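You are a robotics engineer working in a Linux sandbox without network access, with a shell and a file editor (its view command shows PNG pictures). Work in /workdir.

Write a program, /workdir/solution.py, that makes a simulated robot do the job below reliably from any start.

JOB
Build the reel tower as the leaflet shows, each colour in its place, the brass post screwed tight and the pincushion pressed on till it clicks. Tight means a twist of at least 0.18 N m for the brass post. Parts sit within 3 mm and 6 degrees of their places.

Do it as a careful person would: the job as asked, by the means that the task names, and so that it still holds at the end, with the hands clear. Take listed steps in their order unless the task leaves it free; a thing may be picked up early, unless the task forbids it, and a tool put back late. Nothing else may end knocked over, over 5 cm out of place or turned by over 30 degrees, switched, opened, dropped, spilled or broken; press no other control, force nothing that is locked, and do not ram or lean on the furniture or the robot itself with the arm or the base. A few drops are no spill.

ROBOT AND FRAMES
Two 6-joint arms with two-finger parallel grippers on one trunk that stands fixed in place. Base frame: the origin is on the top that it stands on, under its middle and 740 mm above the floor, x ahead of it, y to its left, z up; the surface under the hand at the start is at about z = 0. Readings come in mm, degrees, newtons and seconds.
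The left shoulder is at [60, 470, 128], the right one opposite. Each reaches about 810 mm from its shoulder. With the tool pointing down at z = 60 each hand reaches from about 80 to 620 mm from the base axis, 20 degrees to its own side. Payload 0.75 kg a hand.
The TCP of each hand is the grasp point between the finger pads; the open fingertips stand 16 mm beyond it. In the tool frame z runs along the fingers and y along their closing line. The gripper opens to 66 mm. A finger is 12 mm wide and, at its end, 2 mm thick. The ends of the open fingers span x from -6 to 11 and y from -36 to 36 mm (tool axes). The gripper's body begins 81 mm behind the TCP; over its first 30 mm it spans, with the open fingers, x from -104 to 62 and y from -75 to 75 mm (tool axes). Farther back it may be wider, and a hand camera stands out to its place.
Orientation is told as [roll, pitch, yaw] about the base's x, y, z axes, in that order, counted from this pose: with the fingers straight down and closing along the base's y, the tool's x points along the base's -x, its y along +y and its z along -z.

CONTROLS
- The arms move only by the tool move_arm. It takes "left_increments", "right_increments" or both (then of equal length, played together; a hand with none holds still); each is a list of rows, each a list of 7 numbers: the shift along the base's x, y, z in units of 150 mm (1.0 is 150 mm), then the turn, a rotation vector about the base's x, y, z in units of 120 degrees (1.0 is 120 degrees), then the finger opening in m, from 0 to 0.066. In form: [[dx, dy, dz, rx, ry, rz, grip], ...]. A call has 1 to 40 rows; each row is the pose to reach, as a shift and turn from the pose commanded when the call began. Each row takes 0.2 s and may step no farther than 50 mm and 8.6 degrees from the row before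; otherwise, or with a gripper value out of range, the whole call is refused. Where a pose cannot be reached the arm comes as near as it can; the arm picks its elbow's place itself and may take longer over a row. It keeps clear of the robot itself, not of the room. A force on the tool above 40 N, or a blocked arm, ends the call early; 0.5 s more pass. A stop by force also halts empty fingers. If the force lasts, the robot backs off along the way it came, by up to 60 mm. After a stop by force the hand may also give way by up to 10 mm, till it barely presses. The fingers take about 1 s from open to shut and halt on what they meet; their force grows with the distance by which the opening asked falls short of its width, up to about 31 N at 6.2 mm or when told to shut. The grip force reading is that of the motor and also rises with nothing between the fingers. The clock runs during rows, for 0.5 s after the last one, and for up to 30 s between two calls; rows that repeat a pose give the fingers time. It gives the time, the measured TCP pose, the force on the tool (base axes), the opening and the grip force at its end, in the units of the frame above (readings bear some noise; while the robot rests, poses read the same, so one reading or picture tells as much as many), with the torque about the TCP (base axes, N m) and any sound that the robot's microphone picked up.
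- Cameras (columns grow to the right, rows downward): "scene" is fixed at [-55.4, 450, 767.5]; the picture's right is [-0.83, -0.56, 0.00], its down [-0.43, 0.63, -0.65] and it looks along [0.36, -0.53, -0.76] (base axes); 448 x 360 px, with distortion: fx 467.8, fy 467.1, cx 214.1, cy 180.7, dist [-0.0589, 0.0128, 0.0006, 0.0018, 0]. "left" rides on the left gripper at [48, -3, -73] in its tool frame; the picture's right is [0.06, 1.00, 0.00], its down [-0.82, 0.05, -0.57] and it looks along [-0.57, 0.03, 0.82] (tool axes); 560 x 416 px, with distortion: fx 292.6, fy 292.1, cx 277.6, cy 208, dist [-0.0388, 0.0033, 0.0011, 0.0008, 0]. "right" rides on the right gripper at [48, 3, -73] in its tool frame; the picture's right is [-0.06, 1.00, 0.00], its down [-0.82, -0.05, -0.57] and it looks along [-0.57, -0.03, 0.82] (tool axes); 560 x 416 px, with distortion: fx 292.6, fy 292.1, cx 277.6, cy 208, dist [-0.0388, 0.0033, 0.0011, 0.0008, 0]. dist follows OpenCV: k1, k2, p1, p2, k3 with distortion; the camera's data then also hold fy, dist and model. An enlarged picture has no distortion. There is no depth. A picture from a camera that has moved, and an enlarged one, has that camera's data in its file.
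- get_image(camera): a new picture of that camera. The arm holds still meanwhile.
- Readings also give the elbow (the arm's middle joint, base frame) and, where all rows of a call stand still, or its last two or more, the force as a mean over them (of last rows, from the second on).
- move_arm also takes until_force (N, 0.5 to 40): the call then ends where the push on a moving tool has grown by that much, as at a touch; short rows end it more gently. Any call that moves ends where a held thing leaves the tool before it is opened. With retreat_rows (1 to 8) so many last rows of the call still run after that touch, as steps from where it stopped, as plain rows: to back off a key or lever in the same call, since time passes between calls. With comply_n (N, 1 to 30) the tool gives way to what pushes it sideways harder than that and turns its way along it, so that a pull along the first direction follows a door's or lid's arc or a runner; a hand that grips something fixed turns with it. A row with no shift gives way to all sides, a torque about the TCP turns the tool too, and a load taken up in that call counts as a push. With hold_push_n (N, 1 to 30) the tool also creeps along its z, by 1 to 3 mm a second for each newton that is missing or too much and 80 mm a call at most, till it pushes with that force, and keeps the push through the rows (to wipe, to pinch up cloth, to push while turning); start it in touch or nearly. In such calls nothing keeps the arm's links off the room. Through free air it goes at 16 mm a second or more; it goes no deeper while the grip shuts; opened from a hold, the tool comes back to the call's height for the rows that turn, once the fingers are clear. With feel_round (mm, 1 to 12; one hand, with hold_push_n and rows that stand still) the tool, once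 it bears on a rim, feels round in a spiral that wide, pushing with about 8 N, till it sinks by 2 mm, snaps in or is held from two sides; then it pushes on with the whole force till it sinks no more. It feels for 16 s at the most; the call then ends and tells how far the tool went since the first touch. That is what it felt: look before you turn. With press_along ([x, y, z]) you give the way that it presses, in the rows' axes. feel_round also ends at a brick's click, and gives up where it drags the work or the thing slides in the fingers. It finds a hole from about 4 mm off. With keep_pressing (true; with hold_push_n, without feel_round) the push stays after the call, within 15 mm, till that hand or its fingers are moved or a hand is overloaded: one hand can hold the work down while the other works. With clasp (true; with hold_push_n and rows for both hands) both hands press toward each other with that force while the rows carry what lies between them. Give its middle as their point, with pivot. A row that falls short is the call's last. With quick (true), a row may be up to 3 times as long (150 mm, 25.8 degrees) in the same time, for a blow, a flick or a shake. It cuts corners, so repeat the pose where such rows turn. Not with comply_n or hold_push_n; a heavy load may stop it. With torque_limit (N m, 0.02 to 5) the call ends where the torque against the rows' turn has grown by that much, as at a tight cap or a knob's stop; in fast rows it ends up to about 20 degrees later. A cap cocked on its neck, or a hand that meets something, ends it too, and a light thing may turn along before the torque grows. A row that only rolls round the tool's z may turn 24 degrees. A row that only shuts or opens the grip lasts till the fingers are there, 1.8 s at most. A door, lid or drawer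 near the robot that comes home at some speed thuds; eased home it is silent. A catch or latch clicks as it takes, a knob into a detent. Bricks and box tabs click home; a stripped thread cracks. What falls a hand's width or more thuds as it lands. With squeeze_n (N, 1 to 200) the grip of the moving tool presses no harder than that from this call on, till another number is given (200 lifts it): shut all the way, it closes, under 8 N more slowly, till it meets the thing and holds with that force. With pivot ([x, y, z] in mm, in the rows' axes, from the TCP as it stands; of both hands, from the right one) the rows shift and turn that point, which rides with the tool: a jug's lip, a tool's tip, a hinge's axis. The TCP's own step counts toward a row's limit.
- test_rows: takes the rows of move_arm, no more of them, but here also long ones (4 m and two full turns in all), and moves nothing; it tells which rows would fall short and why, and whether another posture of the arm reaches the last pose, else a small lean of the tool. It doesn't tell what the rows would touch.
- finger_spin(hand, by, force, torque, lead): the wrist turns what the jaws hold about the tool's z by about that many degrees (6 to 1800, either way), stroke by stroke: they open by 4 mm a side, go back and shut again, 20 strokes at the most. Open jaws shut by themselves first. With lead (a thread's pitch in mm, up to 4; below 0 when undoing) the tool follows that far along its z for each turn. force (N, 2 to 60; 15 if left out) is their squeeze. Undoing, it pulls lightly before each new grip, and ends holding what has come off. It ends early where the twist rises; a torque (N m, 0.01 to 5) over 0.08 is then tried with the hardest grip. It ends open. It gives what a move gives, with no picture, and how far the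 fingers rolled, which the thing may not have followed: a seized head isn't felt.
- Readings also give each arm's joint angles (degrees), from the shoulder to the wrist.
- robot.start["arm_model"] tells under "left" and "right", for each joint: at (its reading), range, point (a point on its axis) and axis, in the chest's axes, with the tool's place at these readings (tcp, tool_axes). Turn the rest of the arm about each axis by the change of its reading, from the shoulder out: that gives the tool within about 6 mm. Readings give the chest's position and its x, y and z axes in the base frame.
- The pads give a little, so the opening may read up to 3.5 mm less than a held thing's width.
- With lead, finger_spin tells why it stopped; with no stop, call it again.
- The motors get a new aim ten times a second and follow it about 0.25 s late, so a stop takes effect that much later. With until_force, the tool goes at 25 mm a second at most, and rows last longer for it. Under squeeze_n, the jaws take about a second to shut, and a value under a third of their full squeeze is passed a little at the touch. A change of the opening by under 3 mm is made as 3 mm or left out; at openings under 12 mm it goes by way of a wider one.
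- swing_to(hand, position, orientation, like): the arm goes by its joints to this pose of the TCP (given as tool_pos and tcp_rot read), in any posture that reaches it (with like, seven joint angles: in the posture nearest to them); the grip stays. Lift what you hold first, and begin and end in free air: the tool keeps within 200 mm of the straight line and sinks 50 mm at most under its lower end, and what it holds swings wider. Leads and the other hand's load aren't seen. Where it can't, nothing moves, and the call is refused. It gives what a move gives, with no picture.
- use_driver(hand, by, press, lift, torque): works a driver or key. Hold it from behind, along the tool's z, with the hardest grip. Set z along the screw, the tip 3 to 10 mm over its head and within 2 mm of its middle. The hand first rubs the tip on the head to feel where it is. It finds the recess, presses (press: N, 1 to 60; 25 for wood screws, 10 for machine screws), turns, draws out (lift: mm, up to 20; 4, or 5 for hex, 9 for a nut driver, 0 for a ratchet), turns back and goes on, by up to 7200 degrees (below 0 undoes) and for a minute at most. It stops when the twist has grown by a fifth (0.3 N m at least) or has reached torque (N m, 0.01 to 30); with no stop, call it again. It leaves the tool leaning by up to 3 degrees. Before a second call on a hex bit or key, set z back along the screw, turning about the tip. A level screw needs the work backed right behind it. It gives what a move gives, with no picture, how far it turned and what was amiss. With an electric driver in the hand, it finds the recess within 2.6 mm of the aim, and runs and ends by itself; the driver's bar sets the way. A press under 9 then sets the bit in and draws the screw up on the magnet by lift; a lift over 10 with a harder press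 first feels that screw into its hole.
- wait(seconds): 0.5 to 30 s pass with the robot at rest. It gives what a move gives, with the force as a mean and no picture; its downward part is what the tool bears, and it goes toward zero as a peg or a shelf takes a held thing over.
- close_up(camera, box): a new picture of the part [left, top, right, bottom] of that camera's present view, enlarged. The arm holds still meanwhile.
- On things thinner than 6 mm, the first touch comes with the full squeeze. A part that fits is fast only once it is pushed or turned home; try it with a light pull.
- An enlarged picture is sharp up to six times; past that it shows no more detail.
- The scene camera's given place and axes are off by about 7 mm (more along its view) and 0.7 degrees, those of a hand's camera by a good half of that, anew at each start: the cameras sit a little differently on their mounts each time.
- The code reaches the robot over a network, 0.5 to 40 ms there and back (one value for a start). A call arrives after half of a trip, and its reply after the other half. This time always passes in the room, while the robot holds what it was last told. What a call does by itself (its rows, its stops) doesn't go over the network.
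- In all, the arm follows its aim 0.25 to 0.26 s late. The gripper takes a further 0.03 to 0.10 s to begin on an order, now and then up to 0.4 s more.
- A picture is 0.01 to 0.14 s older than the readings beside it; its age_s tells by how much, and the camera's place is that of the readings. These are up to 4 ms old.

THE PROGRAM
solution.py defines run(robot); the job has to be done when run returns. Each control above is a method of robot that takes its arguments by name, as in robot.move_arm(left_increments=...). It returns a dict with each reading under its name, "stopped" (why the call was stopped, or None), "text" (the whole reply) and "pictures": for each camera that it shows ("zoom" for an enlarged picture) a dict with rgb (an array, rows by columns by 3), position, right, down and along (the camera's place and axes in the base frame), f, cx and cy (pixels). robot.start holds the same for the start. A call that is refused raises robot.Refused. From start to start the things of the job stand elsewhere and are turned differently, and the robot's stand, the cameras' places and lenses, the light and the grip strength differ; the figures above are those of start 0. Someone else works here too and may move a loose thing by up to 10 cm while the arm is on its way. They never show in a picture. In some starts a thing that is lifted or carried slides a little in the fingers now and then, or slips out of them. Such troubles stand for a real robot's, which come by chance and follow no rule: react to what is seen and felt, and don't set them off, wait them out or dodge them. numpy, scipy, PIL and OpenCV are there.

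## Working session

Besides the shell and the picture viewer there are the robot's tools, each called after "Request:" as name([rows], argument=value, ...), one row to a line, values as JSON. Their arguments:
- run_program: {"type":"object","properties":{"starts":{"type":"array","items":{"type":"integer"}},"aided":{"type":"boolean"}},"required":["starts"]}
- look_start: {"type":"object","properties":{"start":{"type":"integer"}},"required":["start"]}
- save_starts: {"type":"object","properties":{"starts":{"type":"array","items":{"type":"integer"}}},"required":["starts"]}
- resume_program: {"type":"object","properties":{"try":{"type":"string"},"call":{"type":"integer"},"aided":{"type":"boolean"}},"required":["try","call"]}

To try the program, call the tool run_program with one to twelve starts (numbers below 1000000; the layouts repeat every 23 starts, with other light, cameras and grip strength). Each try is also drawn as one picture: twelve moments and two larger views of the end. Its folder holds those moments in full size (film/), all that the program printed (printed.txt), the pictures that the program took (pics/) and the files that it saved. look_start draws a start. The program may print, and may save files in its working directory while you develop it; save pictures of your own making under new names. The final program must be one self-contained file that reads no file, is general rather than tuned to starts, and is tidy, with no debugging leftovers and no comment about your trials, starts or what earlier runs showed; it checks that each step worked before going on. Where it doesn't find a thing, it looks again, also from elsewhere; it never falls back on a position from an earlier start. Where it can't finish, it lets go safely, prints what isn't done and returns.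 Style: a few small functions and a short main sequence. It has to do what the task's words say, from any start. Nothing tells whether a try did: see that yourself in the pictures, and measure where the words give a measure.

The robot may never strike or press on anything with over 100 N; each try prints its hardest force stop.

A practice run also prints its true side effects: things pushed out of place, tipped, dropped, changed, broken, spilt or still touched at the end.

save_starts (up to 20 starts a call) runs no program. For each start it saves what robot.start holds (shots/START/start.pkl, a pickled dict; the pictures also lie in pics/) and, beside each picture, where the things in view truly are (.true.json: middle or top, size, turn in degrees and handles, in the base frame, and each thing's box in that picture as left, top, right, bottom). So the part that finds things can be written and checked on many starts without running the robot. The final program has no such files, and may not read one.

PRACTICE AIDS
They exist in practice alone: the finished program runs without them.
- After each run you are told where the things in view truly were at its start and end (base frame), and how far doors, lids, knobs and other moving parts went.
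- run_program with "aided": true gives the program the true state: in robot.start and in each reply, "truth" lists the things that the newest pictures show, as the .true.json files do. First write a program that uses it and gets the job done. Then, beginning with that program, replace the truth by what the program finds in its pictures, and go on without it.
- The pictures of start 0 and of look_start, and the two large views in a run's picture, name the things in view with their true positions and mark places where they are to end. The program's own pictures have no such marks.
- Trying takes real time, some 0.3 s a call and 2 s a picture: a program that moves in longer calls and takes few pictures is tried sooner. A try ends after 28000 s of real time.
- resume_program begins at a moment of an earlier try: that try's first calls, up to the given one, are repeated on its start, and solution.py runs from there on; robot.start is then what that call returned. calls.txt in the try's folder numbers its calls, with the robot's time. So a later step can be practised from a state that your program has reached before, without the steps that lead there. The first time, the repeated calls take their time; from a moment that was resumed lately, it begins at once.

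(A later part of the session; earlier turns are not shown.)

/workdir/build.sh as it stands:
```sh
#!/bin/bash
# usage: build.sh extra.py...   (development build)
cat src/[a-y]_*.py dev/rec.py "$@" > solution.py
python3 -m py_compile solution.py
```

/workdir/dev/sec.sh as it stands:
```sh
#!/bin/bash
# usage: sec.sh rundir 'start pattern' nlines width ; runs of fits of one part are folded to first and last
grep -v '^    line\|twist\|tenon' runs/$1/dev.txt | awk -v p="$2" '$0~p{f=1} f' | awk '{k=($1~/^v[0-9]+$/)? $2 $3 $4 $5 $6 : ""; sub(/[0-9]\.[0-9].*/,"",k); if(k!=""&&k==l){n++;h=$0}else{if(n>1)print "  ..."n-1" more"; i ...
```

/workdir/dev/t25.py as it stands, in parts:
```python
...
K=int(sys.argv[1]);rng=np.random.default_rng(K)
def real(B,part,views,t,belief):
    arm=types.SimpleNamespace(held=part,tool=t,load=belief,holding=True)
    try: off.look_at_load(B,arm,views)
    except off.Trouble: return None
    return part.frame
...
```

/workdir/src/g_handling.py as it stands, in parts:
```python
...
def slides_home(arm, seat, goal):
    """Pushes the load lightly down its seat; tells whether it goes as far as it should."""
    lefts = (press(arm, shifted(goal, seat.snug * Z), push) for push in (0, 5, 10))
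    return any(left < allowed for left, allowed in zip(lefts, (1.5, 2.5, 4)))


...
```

```bash
cd /workdir && sed -i 's/zip(lefts, (1.5, 2.5, 4))/zip(lefts, (1.5, 2.5, 3))/' src/g_handling.py && sed -n '1,/^E1,E2/p' dev/t25.py | sed '$d' | sed 's/def real(B,part,views,t,belief):/def real(B,part,views,t,belief):/; s/off.look_at_load(B,arm,views)/off.look_at_load(B,arm,views,len(views)==1)/' > dev/t31.py && time OMP_NUM_THREADS=1 timeout 400 python3 -u dev/t31.py 0; ./build.sh dev/common.py; cat dev/common.py | head -30
```

```text
033_start114 sighting [-5.4 -0.7  8. ] given way 2.7 with old belief 10.3 s 4.3
033_start115 sighting [-0.1  0.   0.1] given way 3.1 with old belief 3.1 s 5.0
np.set_printoptions(precision=2,suppress=True,linewidth=200)
import time as _time
SHOTS=[];T0=_time.process_time();ROBOT_=[]
def draw(view,items,s=1,label='',others=()):
    im=cv2.resize(view.rgb.clip(0,255).astype('u1'),None,fx=s,fy=s,interpolation=cv2.INTER_CUBIC)
    for k,(shape,frame) in enumerate(items):
        sc=EdgeScan(view,shape,frame,1,list(others)+items[:k]+items[k+1:])
        ok=(sc.strength*(abs(sc.place)*sc.step<max(.25*sc.scale,.8))).max(1)>.25 if len(sc.pixels) else []
        for p,k in zip(sc.pixels,ok): cv2.circle(im,tuple(((p*s+(s-1)/2)*16).round().astype(int).tolist()),18,(0,255,0) if k else (255,0,255),-1,cv2.LINE_AA,4)
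    cv2.putText(im,label,(3,16),0,.55,(0,255,255),2)
    return im
def shot(view,items=(),label='',others=()):
    SHOTS.append(label);cv2.imwrite(f'v{len(SHOTS):03d}.jpg',draw(view,list(items),1,f'{len(SHOTS)} {label}',others)[...,::-1]);return len(SHOTS)
FOLLOWS=[];FITS=[]
_view_of=Arm.view_of
def _tagged(self,picture):
    v=_view_of(self,picture);v.n=self.robot.n;v.w=self.width;return v
Arm.view_of=_tagged
def out(*a): open('dev.txt','a').write(' '.join(str(x) for x in a)+'\n')
def note(what,*a):
    if what=='follow':
        arm,q,d,free=a;FOLLOWS.append((arm.side,q,d,free,arm.joints.copy(),arm.give.copy(),arm.robot.n))
    elif what=='guess': pass
    elif what=='line_up': out('    line',a[0],round(a[1],1))
    elif what=='refit':
        part,views,others,before,s=a
        FITS.append((len(SHOTS)+1,part.name,[(v.n,v.frame,v.occluders[0][1],v.w) for v in views],before,part.frame,s))
        out(f'   v{shot(views[-1],[(part.kind.shape,part.frame)],part.name,others)}',part.name,f'{s:.2f}',difference(before,part.frame).round(1))
    elif what=='inspect':
        part,views,frame,w=a
real	0m11.777s
user	0m11.115s
sys	0m0.120s
```

Request:
run_program(starts=[124,125,126,127,128,129,130,131,132,133,134,135])

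```text
start 124: the program ran to its end; ended at 1117 s after 811 calls; force stops 0; side effects: none; picture: runs/035_start124/film.png
truly, at the start (base frame, mm): reel peg middle [255.0, 300.0, 40.0], turned -90.0 degrees; reel peg middle [255.0, 252.0, 40.0], turned -90.0 degrees; silk reel middle [221.0, -301.0, 31.0], turned -173.0 degrees; reel peg middle [255.0, 204.0, 40.0], turned -90.0 degrees; reel peg middle [255.0, 156.0, 40.0], turned -90.0 degrees; silk reel middle [244.0, 106.0, 31.0], turned 45.0 degrees; reel peg middle [310.0, 300.0, 40.0], turned -90.0 degrees; reel peg middle [310.0, 252.0, 40.0], turned -90.0 degrees; silk reel middle [489.0, -301.0, 31.0], turned 131.0 degrees; reel peg middle [310.0, 204.0, 40.0], turned -90.0 degrees; silk reel middle [192.0, -370.0, 31.0], turned 77.0 degrees; reel peg middle [310.0, 156.0, 40.0], turned -90.0 degrees; silk reel middle [420.0, -33.0, 31.0], turned 46.0 degrees; tower column middle [436.0, 115.0, 67.0], turned 151.0 degrees; upper tier middle [493.0, 277.0, 16.0], turned -57.0 degrees; brass post middle [476.0, 53.0, 22.0], turned -93.0 degrees
truly, at the end (base frame, mm): silk reel middle [246.0, 21.0, 55.0], turned 164.0 degrees; reel peg middle [367.0, -20.0, 50.0], turned -56.0 degrees; silk reel middle [321.0, 45.0, 55.0], turned -159.0 degrees; reel peg middle [321.0, -83.0, 50.0], turned 143.0 degrees; silk reel middle [368.0, -19.0, 55.0], turned -138.0 degrees; reel peg middle [337.0, -20.0, 142.0], turned -29.0 degrees; silk reel middle [321.0, -83.0, 55.0], turned 29.0 degrees; silk reel middle [246.0, -59.0, 55.0], turned 135.0 degrees; reel peg middle [246.0, -59.0, 50.0], turned -123.0 degrees; silk reel middle [282.0, 13.0, 144.0], turned -139.0 degrees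; reel peg middle [282.0, 13.0, 142.0], turned -106.0 degrees; silk reel middle [338.0, -21.0, 144.0], turned -178.0 degrees; reel peg middle [282.0, -51.0, 142.0], turned -91.0 degrees; silk reel middle [282.0, -51.0, 144.0], turned -30.0 degrees; tower column middle [300.0, -19.0, 78.0], turned 152.0 degrees; upper tier middle [295.0, -28.0, 115.0], turned 149.0 degrees
The tower is built.

start 125: the program ran to its end; ended at 1087 s after 810 calls; force stops 0; side effects: none; picture: runs/035_start125/film.png
truly, at the start (base frame, mm): reel peg middle [255.0, 200.0, 40.0], turned -90.0 degrees; silk reel middle [474.0, -81.0, 31.0], turned -29.0 degrees; reel peg middle [255.0, 152.0, 40.0], turned -90.0 degrees; silk reel middle [186.0, -311.0, 31.0], turned 8.0 degrees; reel peg middle [255.0, 104.0, 40.0], turned -90.0 degrees; silk reel middle [401.0, -407.0, 31.0], turned -115.0 degrees; reel peg middle [255.0, 56.0, 40.0], turned -90.0 degrees; silk reel middle [232.0, -351.0, 31.0], turned 25.0 degrees; reel peg middle [310.0, 200.0, 40.0], turned -90.0 degrees; silk reel middle [243.0, -245.0, 31.0], turned -142.0 degrees; reel peg middle [310.0, 152.0, 40.0], turned -90.0 degrees; silk reel middle [364.0, -351.0, 31.0], turned 126.0 degrees; reel peg middle [310.0, 104.0, 40.0], turned -90.0 degrees; silk reel middle [143.0, -201.0, 22.0], turned -51.0 degrees; reel peg middle [310.0, 56.0, 40.0], turned -90.0 degrees; silk reel middle [416.0, -123.0, 31.0], turned -87.0 degrees
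truly, at the end (base frame, mm): reel peg middle [321.0, -56.0, 50.0], turned -129.0 degrees; silk reel middle [246.0, -80.0, 55.0], turned -14.0 degrees; reel peg middle [367.0, -120.0, 50.0], turned -122.0 degrees; silk reel middle [322.0, -55.0, 55.0], turned 23.0 degrees; reel peg middle [321.0, -183.0, 50.0], turned -105.0 degrees; silk reel middle [367.0, -119.0, 55.0], turned -85.0 degrees; reel peg middle [337.0, -119.0, 142.0], turned 16.0 degrees; silk reel middle [321.0, -183.0, 55.0], turned 69.0 degrees; reel peg middle [246.0, -80.0, 50.0], turned -91.0 degrees; silk reel middle [246.0, -158.0, 55.0], turned -128.0 degrees; reel peg middle [246.0, -159.0, 50.0], turned 14.0 degrees; silk reel middle [281.0, -87.0, 144.0], turned -130.0 degrees; reel peg middle [281.0, -88.0, 142.0], turned -91.0 degrees; silk reel middle [338.0, -119.0, 144.0], turned -126.0 degrees; silk reel middle [282.0, -151.0, 144.0], turned -177.0 degrees; tower column middle [300.0, -120.0, 78.0], turned -89.0 degrees
The tower is built.

start 126: the program ran to its end; ended at 1225 s after 919 calls; force stops 0; side effects: none; picture: runs/035_start126/film.png
truly, at the start (base frame, mm): reel peg middle [255.0, 300.0, 40.0], turned -90.0 degrees; silk reel middle [495.0, -139.0, 31.0], turned 44.0 degrees; reel peg middle [255.0, 252.0, 40.0], turned -90.0 degrees; silk reel middle [181.0, -107.0, 31.0], turned -22.0 degrees; reel peg middle [255.0, 204.0, 40.0], turned -90.0 degrees; silk reel middle [369.0, -438.0, 13.0], turned 177.0 degrees; reel peg middle [255.0, 156.0, 40.0], turned -90.0 degrees; silk reel middle [235.0, -288.0, 31.0], turned -14.0 degrees; reel peg middle [310.0, 300.0, 40.0], turned -90.0 degrees; silk reel middle [186.0, -369.0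, 31.0], turned -82.0 degrees; reel peg middle [310.0, 252.0, 40.0], turned -90.0 degrees; silk reel middle [397.0, -330.0, 31.0], turned 91.0 degrees; reel peg middle [310.0, 204.0, 40.0], turned -90.0 degrees; silk reel middle [213.0, -216.0, 31.0], turned 33.0 degrees; reel peg middle [310.0, 156.0, 40.0], turned -90.0 degrees; silk reel middle [317.0, 119.0, 31.0], turned -75.0 degrees
truly, at the end (base frame, mm): silk reel middle [247.0, 20.0, 55.0], turned 30.0 degrees; reel peg middle [367.0, -20.0, 50.0], turned -44.0 degrees; silk reel middle [321.0, 43.0, 55.0], turned -7.0 degrees; reel peg middle [321.0, -83.0, 50.0], turned -74.0 degrees; silk reel middle [366.0, -20.0, 55.0], turned 93.0 degrees; reel peg middle [337.0, -20.0, 142.0], turned -33.0 degrees; silk reel middle [321.0, -83.0, 55.0], turned 1.0 degrees; silk reel middle [246.0, -60.0, 55.0], turned -52.0 degrees; silk reel middle [282.0, 12.0, 144.0], turned -169.0 degrees; reel peg middle [282.0, 12.0, 142.0], turned -104.0 degrees; silk reel middle [338.0, -20.0, 144.0], turned -27.0 degrees; silk reel middle [281.0, -52.0, 144.0], turned -135.0 degrees; tower column middle [300.0, -20.0, 78.0], turned -88.0 degrees; upper tier middle [310.0, -20.0, 115.0], turned -90.0 degrees; brass post middle [300.0, -20.0, 152.0], turned -56.0 degrees; tower pincushion middle [300.0, -20.0, 190.0], turned 36.0 degrees
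Trying again: the left hand falls short.
Trying again: the peg for the pink reel is not where it was.
The tower is built.

start 127: the program ran to its end; ended at 1143 s after 864 calls; force stops 0; side effects: none; picture: runs/035_start127/film.png
truly, at the start (base frame, mm): reel peg middle [255.0, 200.0, 40.0], turned -90.0 degrees; silk reel middle [315.0, -328.0, 31.0], turned -90.0 degrees; reel peg middle [255.0, 152.0, 40.0], turned -90.0 degrees; silk reel middle [149.0, -316.0, 13.0], turned -89.0 degrees; reel peg middle [255.0, 104.0, 40.0], turned -90.0 degrees; silk reel middle [369.0, -382.0, 31.0], turned -115.0 degrees; reel peg middle [255.0, 56.0, 40.0], turned -90.0 degrees; silk reel middle [248.0, -249.0, 31.0], turned -54.0 degrees; reel peg middle [310.0, 200.0, 40.0], turned -90.0 degrees; silk reel middle [207.0, -349.0, 31.0], turned 98.0 degrees; reel peg middle [310.0, 152.0, 40.0], turned -90.0 degrees; silk reel middle [467.0, -405.0, 31.0], turned -107.0 degrees; reel peg middle [310.0, 104.0, 40.0], turned -90.0 degrees; silk reel middle [184.0, -408.0, 31.0], turned 8.0 degrees; reel peg middle [310.0, 56.0, 40.0], turned -90.0 degrees; silk reel middle [432.0, -133.0, 31.0], turned 149.0 degrees
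truly, at the end (base frame, mm): reel peg middle [321.0, -56.0, 50.0], turned -101.0 degrees; silk reel middle [245.0, -81.0, 55.0], turned -60.0 degrees; reel peg middle [367.0, -120.0, 50.0], turned -126.0 degrees; silk reel middle [322.0, -56.0, 55.0], turned -148.0 degrees; silk reel middle [366.0, -120.0, 55.0], turned -86.0 degrees; reel peg middle [338.0, -119.0, 142.0], turned 28.0 degrees; silk reel middle [320.0, -184.0, 55.0], turned -56.0 degrees; silk reel middle [245.0, -159.0, 55.0], turned 111.0 degrees; silk reel middle [283.0, -87.0, 144.0], turned 42.0 degrees; reel peg middle [283.0, -87.0, 142.0], turned -87.0 degrees; silk reel middle [337.0, -119.0, 144.0], turned -55.0 degrees; reel peg middle [282.0, -151.0, 142.0], turned -85.0 degrees; silk reel middle [283.0, -151.0, 144.0], turned 88.0 degrees; tower column middle [301.0, -119.0, 78.0], turned -90.0 degrees; upper tier middle [296.0, -128.0, 115.0], turned 150.0 degrees; brass post middle [301.0, -119.0, 152.0], turned 160.0 degrees
Trying again: the tier is not where it was.
The tower is built.

start 128: the program ran to its end; ended at 1246 s after 929 calls; force stops 0; side effects: none; picture: runs/035_start128/film.png
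truly, at the start (base frame, mm): reel peg middle [255.0, 200.0, 40.0], turned -90.0 degrees; silk reel middle [492.0, -145.0, 31.0], turned -63.0 degrees; reel peg middle [255.0, 152.0, 40.0], turned -90.0 degrees; silk reel middle [221.0, -503.0, 31.0], turned 82.0 degrees; reel peg middle [255.0, 104.0, 40.0], turned -90.0 degrees; silk reel middle [386.0, -549.0, 13.0], turned 1.0 degrees; reel peg middle [255.0, 56.0, 40.0], turned -90.0 degrees; silk reel middle [206.0, -400.0, 31.0], turned -107.0 degrees; reel peg middle [310.0, 200.0, 40.0], turned -90.0 degrees; silk reel middle [193.0, -266.0, 31.0], turned -12.0 degrees; reel peg middle [310.0, 152.0, 40.0], turned -90.0 degrees; silk reel middle [358.0, -441.0, 31.0], turned 155.0 degrees; reel peg middle [310.0, 104.0, 40.0], turned -90.0 degrees; silk reel middle [162.0, -124.0, 22.0], turned 5.0 degrees; reel peg middle [310.0, 56.0, 40.0], turned -90.0 degrees; silk reel middle [461.0, -339.0, 31.0], turned 97.0 degrees
truly, at the end (base frame, mm): reel peg middle [321.0, -55.0, 50.0], turned -92.0 degrees; silk reel middle [245.0, -78.0, 55.0], turned -93.0 degrees; reel peg middle [366.0, -120.0, 50.0], turned -122.0 degrees; silk reel middle [322.0, -55.0, 55.0], turned 157.0 degrees; reel peg middle [319.0, -183.0, 50.0], turned -106.0 degrees; silk reel middle [366.0, -120.0, 55.0], turned -5.0 degrees; reel peg middle [336.0, -119.0, 142.0], turned 11.0 degrees; silk reel middle [320.0, -182.0, 55.0], turned -93.0 degrees; silk reel middle [244.0, -158.0, 55.0], turned -13.0 degrees; reel peg middle [244.0, -158.0, 50.0], turned 9.0 degrees; silk reel middle [282.0, -86.0, 144.0], turned -103.0 degrees; reel peg middle [282.0, -86.0, 142.0], turned -94.0 degrees; silk reel middle [336.0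, -120.0, 144.0], turned -73.0 degrees; reel peg middle [280.0, -150.0, 142.0], turned -90.0 degrees; silk reel middle [281.0, -150.0, 144.0], turned 138.0 degrees; tower column middle [299.0, -119.0, 78.0], turned 150.0 degrees
The tower is built.

start 129: the program ran to its end; ended at 1114 s after 823 calls; force stops 0; side effects: none; picture: runs/035_start129/film.png
truly, at the start (base frame, mm): reel peg middle [255.0, 200.0, 40.0], turned -90.0 degrees; silk reel middle [366.0, -296.0, 31.0], turned -24.0 degrees; reel peg middle [255.0, 152.0, 40.0], turned -90.0 degrees; silk reel middle [227.0, -461.0, 31.0], turned 78.0 degrees; reel peg middle [255.0, 104.0, 40.0], turned -90.0 degrees; silk reel middle [317.0, -495.0, 31.0], turned -143.0 degrees; reel peg middle [255.0, 56.0, 40.0], turned -90.0 degrees; silk reel middle [32.0, -176.0, 22.0], turned -145.0 degrees; reel peg middle [310.0, 200.0, 40.0], turned -90.0 degrees; silk reel middle [223.0, -243.0, 31.0], turned 109.0 degrees; reel peg middle [310.0, 152.0, 40.0], turned -90.0 degrees; silk reel middle [385.0, -363.0, 31.0], turned 73.0 degrees; reel peg middle [310.0, 104.0, 40.0], turned -90.0 degrees; silk reel middle [209.0, -309.0, 31.0], turned 50.0 degrees; reel peg middle [310.0, 56.0, 40.0], turned -90.0 degrees; silk reel middle [436.0, -74.0, 31.0], turned 28.0 degrees
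truly, at the end (base frame, mm): reel peg middle [321.0, -55.0, 50.0], turned -102.0 degrees; silk reel middle [246.0, -79.0, 55.0], turned 7.0 degrees; reel peg middle [367.0, -120.0, 50.0], turned -124.0 degrees; silk reel middle [321.0, -55.0, 55.0], turned 139.0 degrees; silk reel middle [366.0, -119.0, 55.0], turned -96.0 degrees; reel peg middle [337.0, -120.0, 142.0], turned 12.0 degrees; silk reel middle [321.0, -183.0, 55.0], turned 171.0 degrees; silk reel middle [245.0, -159.0, 55.0], turned 124.0 degrees; silk reel middle [282.0, -87.0, 144.0], turned 178.0 degrees; reel peg middle [283.0, -87.0, 142.0], turned -107.0 degrees; silk reel middle [337.0, -120.0, 144.0], turned 5.0 degrees; reel peg middle [281.0, -151.0, 142.0], turned -91.0 degrees; silk reel middle [282.0, -151.0, 144.0], turned 57.0 degrees; tower column middle [301.0, -119.0, 78.0], turned -90.0 degrees; upper tier middle [296.0, -127.0, 115.0], turned 149.0 degrees; brass post middle [301.0, -119.0, 152.0], turned 153.0 degrees
The tower is built.

start 130: the program ran to its end; ended at 1071 s after 800 calls; force stops 0; side effects: none; picture: runs/035_start130/film.png
truly, at the start (base frame, mm): reel peg middle [255.0, 250.0, 40.0], turned -90.0 degrees; silk reel middle [444.0, -66.0, 31.0], turned -13.0 degrees; reel peg middle [255.0, 202.0, 40.0], turned -90.0 degrees; silk reel middle [134.0, -283.0, 13.0], turned -98.0 degrees; reel peg middle [255.0, 154.0, 40.0], turned -90.0 degrees; silk reel middle [363.0, -430.0, 31.0], turned 42.0 degrees; reel peg middle [255.0, 106.0, 40.0], turned -90.0 degrees; silk reel middle [180.0, -379.0, 31.0], turned 9.0 degrees; reel peg middle [310.0, 250.0, 40.0], turned -90.0 degrees; silk reel middle [272.0, -289.0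, 31.0], turned 180.0 degrees; reel peg middle [310.0, 202.0, 40.0], turned -90.0 degrees; silk reel middle [454.0, -353.0, 31.0], turned -102.0 degrees; reel peg middle [310.0, 154.0, 40.0], turned -90.0 degrees; silk reel middle [130.0, -215.0, 13.0], turned -97.0 degrees; reel peg middle [310.0, 106.0, 40.0], turned -90.0 degrees; silk reel middle [474.0, -190.0, 31.0], turned 4.0 degrees
truly, at the end (base frame, mm): reel peg middle [321.0, -6.0, 50.0], turned -106.0 degrees; silk reel middle [247.0, -29.0, 55.0], turned -12.0 degrees; reel peg middle [368.0, -70.0, 50.0], turned -78.0 degrees; silk reel middle [322.0, -5.0, 55.0], turned -60.0 degrees; reel peg middle [321.0, -134.0, 50.0], turned -101.0 degrees; silk reel middle [368.0, -70.0, 55.0], turned 87.0 degrees; reel peg middle [338.0, -69.0, 142.0], turned -18.0 degrees; silk reel middle [322.0, -134.0, 55.0], turned 23.0 degrees; reel peg middle [246.0, -30.0, 50.0], turned -110.0 degrees; silk reel middle [247.0, -110.0, 55.0], turned -159.0 degrees; reel peg middle [246.0, -109.0, 50.0], turned -87.0 degrees; silk reel middle [282.0, -36.0, 144.0], turned 3.0 degrees; reel peg middle [282.0, -37.0, 142.0], turned -88.0 degrees; silk reel middle [337.0, -69.0, 144.0], turned 45.0 degrees; silk reel middle [283.0, -101.0, 144.0], turned 18.0 degrees; tower column middle [301.0, -70.0, 78.0], turned 30.0 degrees
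Trying again: the blue reel is not where it was.
The tower is built.

start 131: the program ran to its end; ended at 1171 s after 887 calls; force stops 0; side effects: none; picture: runs/035_start131/film.png
truly, at the start (base frame, mm): reel peg middle [255.0, 200.0, 40.0], turned -90.0 degrees; silk reel middle [458.0, -12.0, 31.0], turned 136.0 degrees; reel peg middle [255.0, 152.0, 40.0], turned -90.0 degrees; silk reel middle [215.0, -377.0, 31.0], turned -29.0 degrees; reel peg middle [255.0, 104.0, 40.0], turned -90.0 degrees; silk reel middle [355.0, -544.0, 13.0], turned 180.0 degrees; reel peg middle [255.0, 56.0, 40.0], turned -90.0 degrees; silk reel middle [146.0, -73.0, 22.0], turned 20.0 degrees; reel peg middle [310.0, 200.0, 40.0], turned -90.0 degrees; silk reel middle [162.0, -185.0, 22.0], turned -17.0 degrees; reel peg middle [310.0, 152.0, 40.0], turned -90.0 degrees; silk reel middle [332.0, -348.0, 31.0], turned 54.0 degrees; reel peg middle [310.0, 104.0, 40.0], turned -90.0 degrees; silk reel middle [42.0, -227.0, 22.0], turned -123.0 degrees; reel peg middle [310.0, 56.0, 40.0], turned -90.0 degrees; silk reel middle [480.0, -296.0, 31.0], turned 67.0 degrees
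truly, at the end (base frame, mm): reel peg middle [321.0, -55.0, 50.0], turned -87.0 degrees; silk reel middle [247.0, -79.0, 55.0], turned 151.0 degrees; reel peg middle [368.0, -119.0, 50.0], turned -123.0 degrees; silk reel middle [321.0, -55.0, 55.0], turned 1.0 degrees; reel peg middle [321.0, -183.0, 50.0], turned -104.0 degrees; silk reel middle [368.0, -119.0, 55.0], turned -69.0 degrees; reel peg middle [337.0, -118.0, 142.0], turned 15.0 degrees; silk reel middle [321.0, -183.0, 55.0], turned -10.0 degrees; reel peg middle [246.0, -80.0, 50.0], turned -105.0 degrees; silk reel middle [246.0, -159.0, 55.0], turned -32.0 degrees; reel peg middle [246.0, -159.0, 50.0], turned 15.0 degrees; silk reel middle [281.0, -88.0, 144.0], turned 144.0 degrees; reel peg middle [281.0, -88.0, 142.0], turned -106.0 degrees; silk reel middle [337.0, -119.0, 144.0], turned 132.0 degrees; silk reel middle [283.0, -151.0, 144.0], turned 97.0 degrees; tower column middle [300.0, -119.0, 78.0], turned -88.0 degrees
Trying again: the yellow reel cannot be lined up with its seat.
The tower is built.

start 132: the program ran to its end; ended at 1173 s after 903 calls; force stops 0; side effects: none; picture: runs/035_start132/film.png
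truly, at the start (base frame, mm): reel peg middle [255.0, 200.0, 40.0], turned -90.0 degrees; silk reel middle [344.0, -282.0, 31.0], turned 100.0 degrees; reel peg middle [255.0, 152.0, 40.0], turned -90.0 degrees; silk reel middle [229.0, -492.0, 31.0], turned 14.0 degrees; reel peg middle [255.0, 104.0, 40.0], turned -90.0 degrees; silk reel middle [461.0, -409.0, 31.0], turned -64.0 degrees; reel peg middle [255.0, 56.0, 40.0], turned -90.0 degrees; reel peg middle [310.0, 200.0, 40.0], turned -90.0 degrees; reel peg middle [310.0, 152.0, 40.0], turned -90.0 degrees; silk reel middle [376.0, -507.0, 31.0], turned 176.0 degrees; reel peg middle [310.0, 104.0, 40.0], turned -90.0 degrees; silk reel middle [66.0, -301.0, 22.0], turned -99.0 degrees; reel peg middle [310.0, 56.0, 40.0], turned -90.0 degrees; silk reel middle [466.0, -281.0, 31.0], turned -124.0 degrees; tower column middle [455.0, -9.0, 67.0], turned -137.0 degrees; upper tier middle [422.0, 241.0, 16.0], turned -91.0 degrees
truly, at the end (base frame, mm): silk reel middle [247.0, -79.0, 55.0], turned 129.0 degrees; reel peg middle [368.0, -119.0, 50.0], turned -123.0 degrees; silk reel middle [322.0, -55.0, 55.0], turned 72.0 degrees; silk reel middle [368.0, -119.0, 55.0], turned -30.0 degrees; reel peg middle [338.0, -118.0, 142.0], turned 30.0 degrees; silk reel middle [321.0, -183.0, 55.0], turned 140.0 degrees; silk reel middle [246.0, -158.0, 55.0], turned 70.0 degrees; reel peg middle [246.0, -158.0, 50.0], turned 11.0 degrees; silk reel middle [282.0, -87.0, 144.0], turned -50.0 degrees; reel peg middle [282.0, -87.0, 142.0], turned -106.0 degrees; silk reel middle [338.0, -118.0, 144.0], turned -162.0 degrees; reel peg middle [282.0, -151.0, 142.0], turned -96.0 degrees; silk reel middle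 [283.0, -150.0, 144.0], turned -110.0 degrees; tower column middle [300.0, -119.0, 78.0], turned -89.0 degrees; upper tier middle [310.0, -119.0, 115.0], turned -90.0 degrees; brass post middle [300.0, -119.0, 152.0], turned 162.0 degrees
The tower is built.

start 133: the program ran to its end; ended at 1115 s after 824 calls; force stops 0; side effects: none; picture: runs/035_start133/film.png
truly, at the start (base frame, mm): reel peg middle [255.0, 300.0, 40.0], turned -90.0 degrees; silk reel middle [315.0, -228.0, 31.0], turned -90.0 degrees; reel peg middle [255.0, 252.0, 40.0], turned -90.0 degrees; silk reel middle [185.0, -340.0, 31.0], turned 175.0 degrees; reel peg middle [255.0, 204.0, 40.0], turned -90.0 degrees; silk reel middle [317.0, -284.0, 31.0], turned -76.0 degrees; reel peg middle [255.0, 156.0, 40.0], turned -90.0 degrees; silk reel middle [206.0, -262.0, 31.0], turned 23.0 degrees; reel peg middle [310.0, 300.0, 40.0], turned -90.0 degrees; silk reel middle [255.0, -344.0, 31.0], turned -90.0 degrees; reel peg middle [310.0, 252.0, 40.0], turned -90.0 degrees; silk reel middle [287.0, -442.0, 13.0], turned -2.0 degrees; reel peg middle [310.0, 204.0, 40.0], turned -90.0 degrees; silk reel middle [183.0, -443.0, 13.0], turned 172.0 degrees; reel peg middle [310.0, 156.0, 40.0], turned -90.0 degrees; silk reel middle [470.0, -96.0, 31.0], turned -13.0 degrees
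truly, at the end (base frame, mm): reel peg middle [321.0, 44.0, 50.0], turned -104.0 degrees; silk reel middle [245.0, 20.0, 55.0], turned -59.0 degrees; reel peg middle [367.0, -20.0, 50.0], turned -82.0 degrees; silk reel middle [321.0, 45.0, 55.0], turned 55.0 degrees; silk reel middle [367.0, -20.0, 55.0], turned -76.0 degrees; reel peg middle [336.0, -20.0, 142.0], turned 91.0 degrees; silk reel middle [321.0, -83.0, 55.0], turned 22.0 degrees; reel peg middle [246.0, 20.0, 50.0], turned -120.0 degrees; silk reel middle [245.0, -58.0, 55.0], turned -60.0 degrees; reel peg middle [246.0, -59.0, 50.0], turned -120.0 degrees; silk reel middle [282.0, 14.0, 144.0], turned -176.0 degrees; reel peg middle [282.0, 13.0, 142.0], turned -101.0 degrees; silk reel middle [336.0, -19.0, 144.0], turned 12.0 degrees; silk reel middle [281.0, -50.0, 144.0], turned 2.0 degrees; tower column middle [300.0, -19.0, 78.0], turned 30.0 degrees; upper tier middle [295.0, -11.0, 115.0], turned 29.0 degrees
The tower is built.

start 134: the program ran to its end; ended at 3927 s after 3207 calls; force stops 0; side effects: none; picture: runs/035_start134/film.png
truly, at the start (base frame, mm): reel peg middle [255.0, 200.0, 40.0], turned -90.0 degrees; silk reel middle [448.0, -115.0, 31.0], turned 51.0 degrees; reel peg middle [255.0, 152.0, 40.0], turned -90.0 degrees; silk reel middle [161.0, -143.0, 22.0], turned -88.0 degrees; reel peg middle [255.0, 104.0, 40.0], turned -90.0 degrees; silk reel middle [330.0, -502.0, 31.0], turned 93.0 degrees; reel peg middle [255.0, 56.0, 40.0], turned -90.0 degrees; silk reel middle [198.0, -473.0, 31.0], turned 12.0 degrees; reel peg middle [310.0, 200.0, 40.0], turned -90.0 degrees; silk reel middle [250.0, -345.0, 31.0], turned 164.0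 degrees; reel peg middle [310.0, 152.0, 40.0], turned -90.0 degrees; silk reel middle [320.0, -433.0, 31.0], turned -163.0 degrees; reel peg middle [310.0, 104.0, 40.0], turned -90.0 degrees; silk reel middle [262.0, -244.0, 31.0], turned -127.0 degrees; reel peg middle [310.0, 56.0, 40.0], turned -90.0 degrees; silk reel middle [355.0, -245.0, 31.0], turned -22.0 degrees
truly, at the end (base frame, mm): reel peg middle [321.0, -55.0, 50.0], turned -100.0 degrees; silk reel middle [245.0, -80.0, 55.0], turned 66.0 degrees; reel peg middle [367.0, -120.0, 50.0], turned -124.0 degrees; silk reel middle [321.0, -55.0, 55.0], turned -105.0 degrees; silk reel middle [367.0, -120.0, 55.0], turned 138.0 degrees; reel peg middle [311.0, 152.0, 40.0], turned 178.0 degrees; silk reel middle [320.0, -182.0, 55.0], turned 72.0 degrees; silk reel middle [245.0, -159.0, 55.0], turned -164.0 degrees; silk reel middle [320.0, -433.0, 31.0], turned -163.0 degrees; reel peg middle [215.0, -347.0, 13.0], turned 127.0 degrees; silk reel middle [262.0, -244.0, 31.0], turned -127.0 degrees; reel peg middle [256.0, 57.0, 40.0], turned -30.0 degrees; silk reel middle [355.0, -245.0, 31.0], turned -22.0 degrees; tower column middle [300.0, -119.0, 78.0], turned -90.0 degrees; upper tier middle [310.0, -120.0, 115.0], turned 89.0 degrees; brass post middle [300.0, -119.0, 152.0], turned 69.0 degrees
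Trying again: the left arm was stopped: stopped in row 11 (left hand): the held thing left the tool; the commanded pose is now the measured one.
Trying again: the peg for the white reel does not go in.
Trying again: the peg for the pink reel does not go in.
Trying again: the peg for the purple reel does not go in.
Trying again: the peg for the white reel does not go in.
Trying again: the peg for the pink reel does not go in.
Trying again: the peg for the purple reel does not go in.
Trying again: the peg for the white reel cannot be lined up with its seat.
Trying again: the peg for the pink reel cannot be lined up with its seat.
Trying again: the peg for the purple reel cannot be lined up with its seat.
Trying again: the peg for the white reel cannot be lined up with its seat.
Trying again: the fingers missed the peg for the pink reel.
Trying again: the peg for the purple reel cannot be lined up with its seat.
Trying again: the peg for the white reel cannot be lined up with its seat.
Trying again: the peg for the purple reel cannot be lined up with its seat.
Trying again: the peg for the white reel cannot be lined up with its seat.
Trying again: the peg for the pink reel cannot be lined up with its seat.
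Trying again: the peg for the purple reel cannot be lined up with its seat.
Trying again: the peg for the white reel does not go in.
Trying again: the peg for the pink reel does not go in.
Trying again: the peg for the purple reel does not go in.
Trying again: the peg for the white reel does not go in.
Trying again: the peg for the pink reel does not go in.
Trying again: the peg for the purple reel does not go in.
Trying again: the peg for the white reel cannot be lined up with its seat.
Trying again: the peg for the pink reel does not go in.
Trying again: the peg for the purple reel does not go in.
Stopping: the peg for the white reel cannot be fitted.
Not fitted: peg for the white reel, peg for the pink reel, peg for the purple reel, white reel, pink reel, purple reel, pincushion.

start 135: the program ran to its end; ended at 1272 s after 950 calls; force stops 0; side effects: none; picture: runs/035_start135/film.png
truly, at the start (base frame, mm): reel peg middle [255.0, 200.0, 40.0], turned -90.0 degrees; silk reel middle [347.0, -270.0, 31.0], turned 75.0 degrees; reel peg middle [255.0, 152.0, 40.0], turned -90.0 degrees; silk reel middle [212.0, -509.0, 31.0], turned 134.0 degrees; reel peg middle [255.0, 104.0, 40.0], turned -90.0 degrees; silk reel middle [409.0, -355.0, 31.0], turned -64.0 degrees; reel peg middle [255.0, 56.0, 40.0], turned -90.0 degrees; reel peg middle [310.0, 200.0, 40.0], turned -90.0 degrees; silk reel middle [229.0, -411.0, 31.0], turned -179.0 degrees; reel peg middle [310.0, 152.0, 40.0], turned -90.0 degrees; silk reel middle [365.0, -440.0, 31.0], turned 149.0 degrees; reel peg middle [310.0, 104.0, 40.0], turned -90.0 degrees; silk reel middle [141.0, -32.0, 13.0], turned 93.0 degrees; reel peg middle [310.0, 56.0, 40.0],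 turned -90.0 degrees; silk reel middle [454.0, -142.0, 31.0], turned 168.0 degrees; tower column middle [456.0, -227.0, 67.0], turned -20.0 degrees
truly, at the end (base frame, mm): silk reel middle [246.0, -79.0, 55.0], turned 90.0 degrees; reel peg middle [367.0, -119.0, 50.0], turned -124.0 degrees; silk reel middle [322.0, -56.0, 55.0], turned -150.0 degrees; reel peg middle [321.0, -183.0, 50.0], turned -102.0 degrees; silk reel middle [368.0, -119.0, 55.0], turned -32.0 degrees; reel peg middle [337.0, -120.0, 142.0], turned 10.0 degrees; silk reel middle [322.0, -183.0, 55.0], turned 178.0 degrees; silk reel middle [247.0, -159.0, 55.0], turned -133.0 degrees; silk reel middle [281.0, -86.0, 144.0], turned -108.0 degrees; reel peg middle [282.0, -86.0, 142.0], turned -88.0 degrees; silk reel middle [336.0, -120.0, 144.0], turned 104.0 degrees; silk reel middle [282.0, -150.0, 144.0], turned -164.0 degrees; tower column middle [300.0, -119.0, 78.0], turned 30.0 degrees; upper tier middle [295.0, -127.0, 115.0], turned 149.0 degrees; brass post middle [300.0, -119.0, 152.0], turned -42.0 degrees; tower pincushion middle [300.0, -119.0, 190.0], turned 9.0 degrees
The tower is built.
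```

```bash
cd /workdir && grep -n "^==\|TROUBLE" runs/035_start134/dev.txt | sed -n '10,22p' | cut -c1-200; bash dev/sec.sh 035_start134 'tier' 70 200 | head -90
```

```text
175:== orange reel try 0 # 377 t 517.2 cpu 74
201:== column try 0 # 418 t 558.9 cpu 77
218:== tier try 0 # 443 t 586.6 cpu 83
223:TROUBLE the left arm was stopped: stopped in row 11 (left hand): the held thing left the tool; the commanded pose is now the measured one
224:== tier try 1 # 460 t 613.1 cpu 84
240:== brass post try 0 # 500 t 660.5 cpu 92
247:== brass post try 1 # 544 t 737.5 cpu 139
254:== brass post try 2 # 568 t 767.4 cpu 142
298:== peg for the white reel try 0 # 675 t 935.9 cpu 144
363:TROUBLE the peg for the white reel does not go in
376:== peg for the pink reel try 0 # 779 t 1057.7 cpu 177
441:TROUBLE the peg for the pink reel does not go in
452:== peg for the purple reel try 0 # 886 t 1181.7 cpu 210
 found tier 0.84 [455. 168. 16.] [0. 0 1.]
 found pincushion 0.69 [469. -380. 25.] [-0.03 0.07 1. ]
 found blue 0.66 [254. -343. 31.] [-0.03 0.01 1. ]
 found red 0.66 [452. -112. 33.] [-0.02 -0.01 1. ]
 found green 0.57 [200. -470. 32.] [0 -0.03 1. ]
 found brass post 0.54 [430. -171. 22.] [-0.98 0.2 0.07]
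 found white 0.54 [358. -243. 32.] [0.01 0.03 1. ]
 found purple 0.52 [324. -430. 32.] [-0.02 -0.02 1. ]
 found orange 0.51 [164. -142. 21.] [-0.01 0 1. ]
 found column 0.5 [408. -238. 67.] [0. 0. 1.]
 found pink 0.44 [265. -240. 32.] [0. 0. 1.]
 v20,v21 inspect pink 0.52 [-0.3 -0.8 0.2 -0.1 -0.4 0. ]
 found yellow 0.31 [334. -499. 31.] [-0.01 0.02 1. ]
 v22,v23 inspect yellow 0.54 [0.5 0.3 1.7 1. -0.4 0. ]
== peg green try 0 # 121 t 218.1 cpu 41
 v24,v25 inspect peg green 0.66 [2.4 6. -4.8 2.8 -1.3 0. ]
 plan peg green 2.0 right 12 [72. 48. 48. -2. 69. -4.] [49. 6. 115. -3. 48. 3.] at [259. 111. 35.] [-0.02 -0.05 1. ]
 v26 peg green 0.99 [-1. -2.3 3.4 0 0.5 0.1]
 gripped # 131 F [2.0 9.4 0.3] w 6.7 31.7 
 v27 foot 0.92 [0.4 -0.7 0.3 0.1 -0.1 0 ]
 ends 0 1.0 2.21
 v28 peg green 0.92 [-2.4 -3.3 1. -2.1 2.6 0.1]
 push 0 sunk 6.4 off [-0.7 -0.6 -6.4] # 140 F [-1.4 -0.2 2.1] w 6.7 32.3 
 home 0 left -0.5 # 141 F [-0.1 -1.0 13.0] w 6.7 31.9 
 ends 0 1.0 1.74
 v29 peg green 0.96 [-0.3 -1. 0.3 -1.9 0.9 -0.1]
 given way 1.0 True
 v30 peg green 0.99 [0 0.2 0.5 0.3 -0.2 0 ]
== peg blue try 0 # 149 t 250.8 cpu 45
 v31,v32 inspect peg blue 0.62 [0.5 1.7 -1.2 0.6 -0.2 0. ]
 plan peg blue 6.8 left 34 [37. 28. 88. 29. 87. -137.] [72. 43. 60. 5. 44. -6.] at [313. 155. 39.] [0 -0.01 1. ]
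 v33 peg blue 0.98 [-3.8 -2.5 -0.6 -0.9 0.8 0. ]
 gripped # 160 F [1.7 -0.2 3.1] w 6.7 32.2 
 v34 foot 0.98 [0. -0.1 0 0 0 0. ]
 ends 0 1.0 2.16
 v35 peg blue 0.91 [-0.5 3. 1.2 2.2 0.9 -0.1]
 push 0 sunk 7.2 off [0.1 -0.2 -7.2] # 169 F [-2.6 6.9 0.8] w 6.7 32.0 
 home 0 left 0.8 # 170 F [1.1 -1.7 1.8] w 6.7 32.2 
 ends 5 1.04 1.78
 v36 peg blue 0.96 [0.6 -1.5 0.5 -2.2 -0.8 0. ]
 given way 0.2 True
 v37 peg blue 0.96 [0.6 -0.5 -0.3 0.6 0.2 0. ]
== peg yellow try 0 # 178 t 292.7 cpu 51
 v38,v39 inspect peg yellow 0.56 [0.8 -0.8 -0.8 -0.5 -0.3 0 ]
 plan peg yellow 3.5 right 24 [73. 53. 41. -2. 63. -3.] [50. 13. 107. -6. 36. 7.] at [258. 154. 39.] [0 0.01 1. ]
 v40 peg yellow 0.99 [-0.2 1.7 -0.6 0.8 0.2 0. ]
 gripped # 193 F [-2.7 -11.7 0.1] w 6.7 32.3 
 v41 foot 0.95 [0. -0.3 0.4 0.1 0 0 ]
 ends 0 1.0 2.21
 v42 peg yellow 0.91 [-1. -0.2 1. 0 0.4 0 ]
 push 0 sunk 7.5 off [-0.1 -0.7 -7.5] # 202 F [0.5 -0.4 2.1] w 6.7 32.0 
 home 0 left -0.1 # 203 F [-0.3 -0.2 6.4] w 6.7 32.3 
 ends 5 1.03 1.75
 v43 peg yellow 0.97 [0.7 0.7 0.1 0.8 -0.8 0. ]
 given way 0.0 True
 v44 peg yellow 0.99 [-0.1 0.1 -0.3 0 0.1 0. ]
== peg red try 0 # 211 t 334.3 cpu 55
 v45,v46 inspect peg red 0.69 [0.1 1.2 -1.1 0.5 -0.2 0. ]
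 plan peg red 1.9 left 12 [46. 4. 120. 2. 46. 0] [71. 41. 57. 1. 71. 10.] at [313. 203. 39.] [0 -0.01 1. ]
 v47 peg red 0.93 [-0.4 -0.8 1.6 -0.4 0.4 0. ]
 gripped # 224 F [0.9 -0.7 6.2] w 6.5 32.0 
 v48 foot 0.95 [0.4 0. 0.2 -0.1 0.1 0. ]
 ends 0 1.0 2.11
 v49 peg red 0.88 [0.1 -0.1 -1.1 0.2 0.4 -0.1]
 push 0 sunk 6.2 off [-0.8 0.4 -6.2] # 232 F [-2.3 4.8 0.6] w 6.5 32.3 
 home 0 left -0.3 # 233 F [3.6 -11.5 0.3] w 6.5 32.1 
 ends 0 1.0 1.75
 v50 peg red 1.00 [1.5 -2.2 -0.5 -1.6 -1. 0 ]
 given way 0.0 True
 v51 peg red 0.91 [0.2 -0.6 0. -0.1 -0.2 0 ]
```

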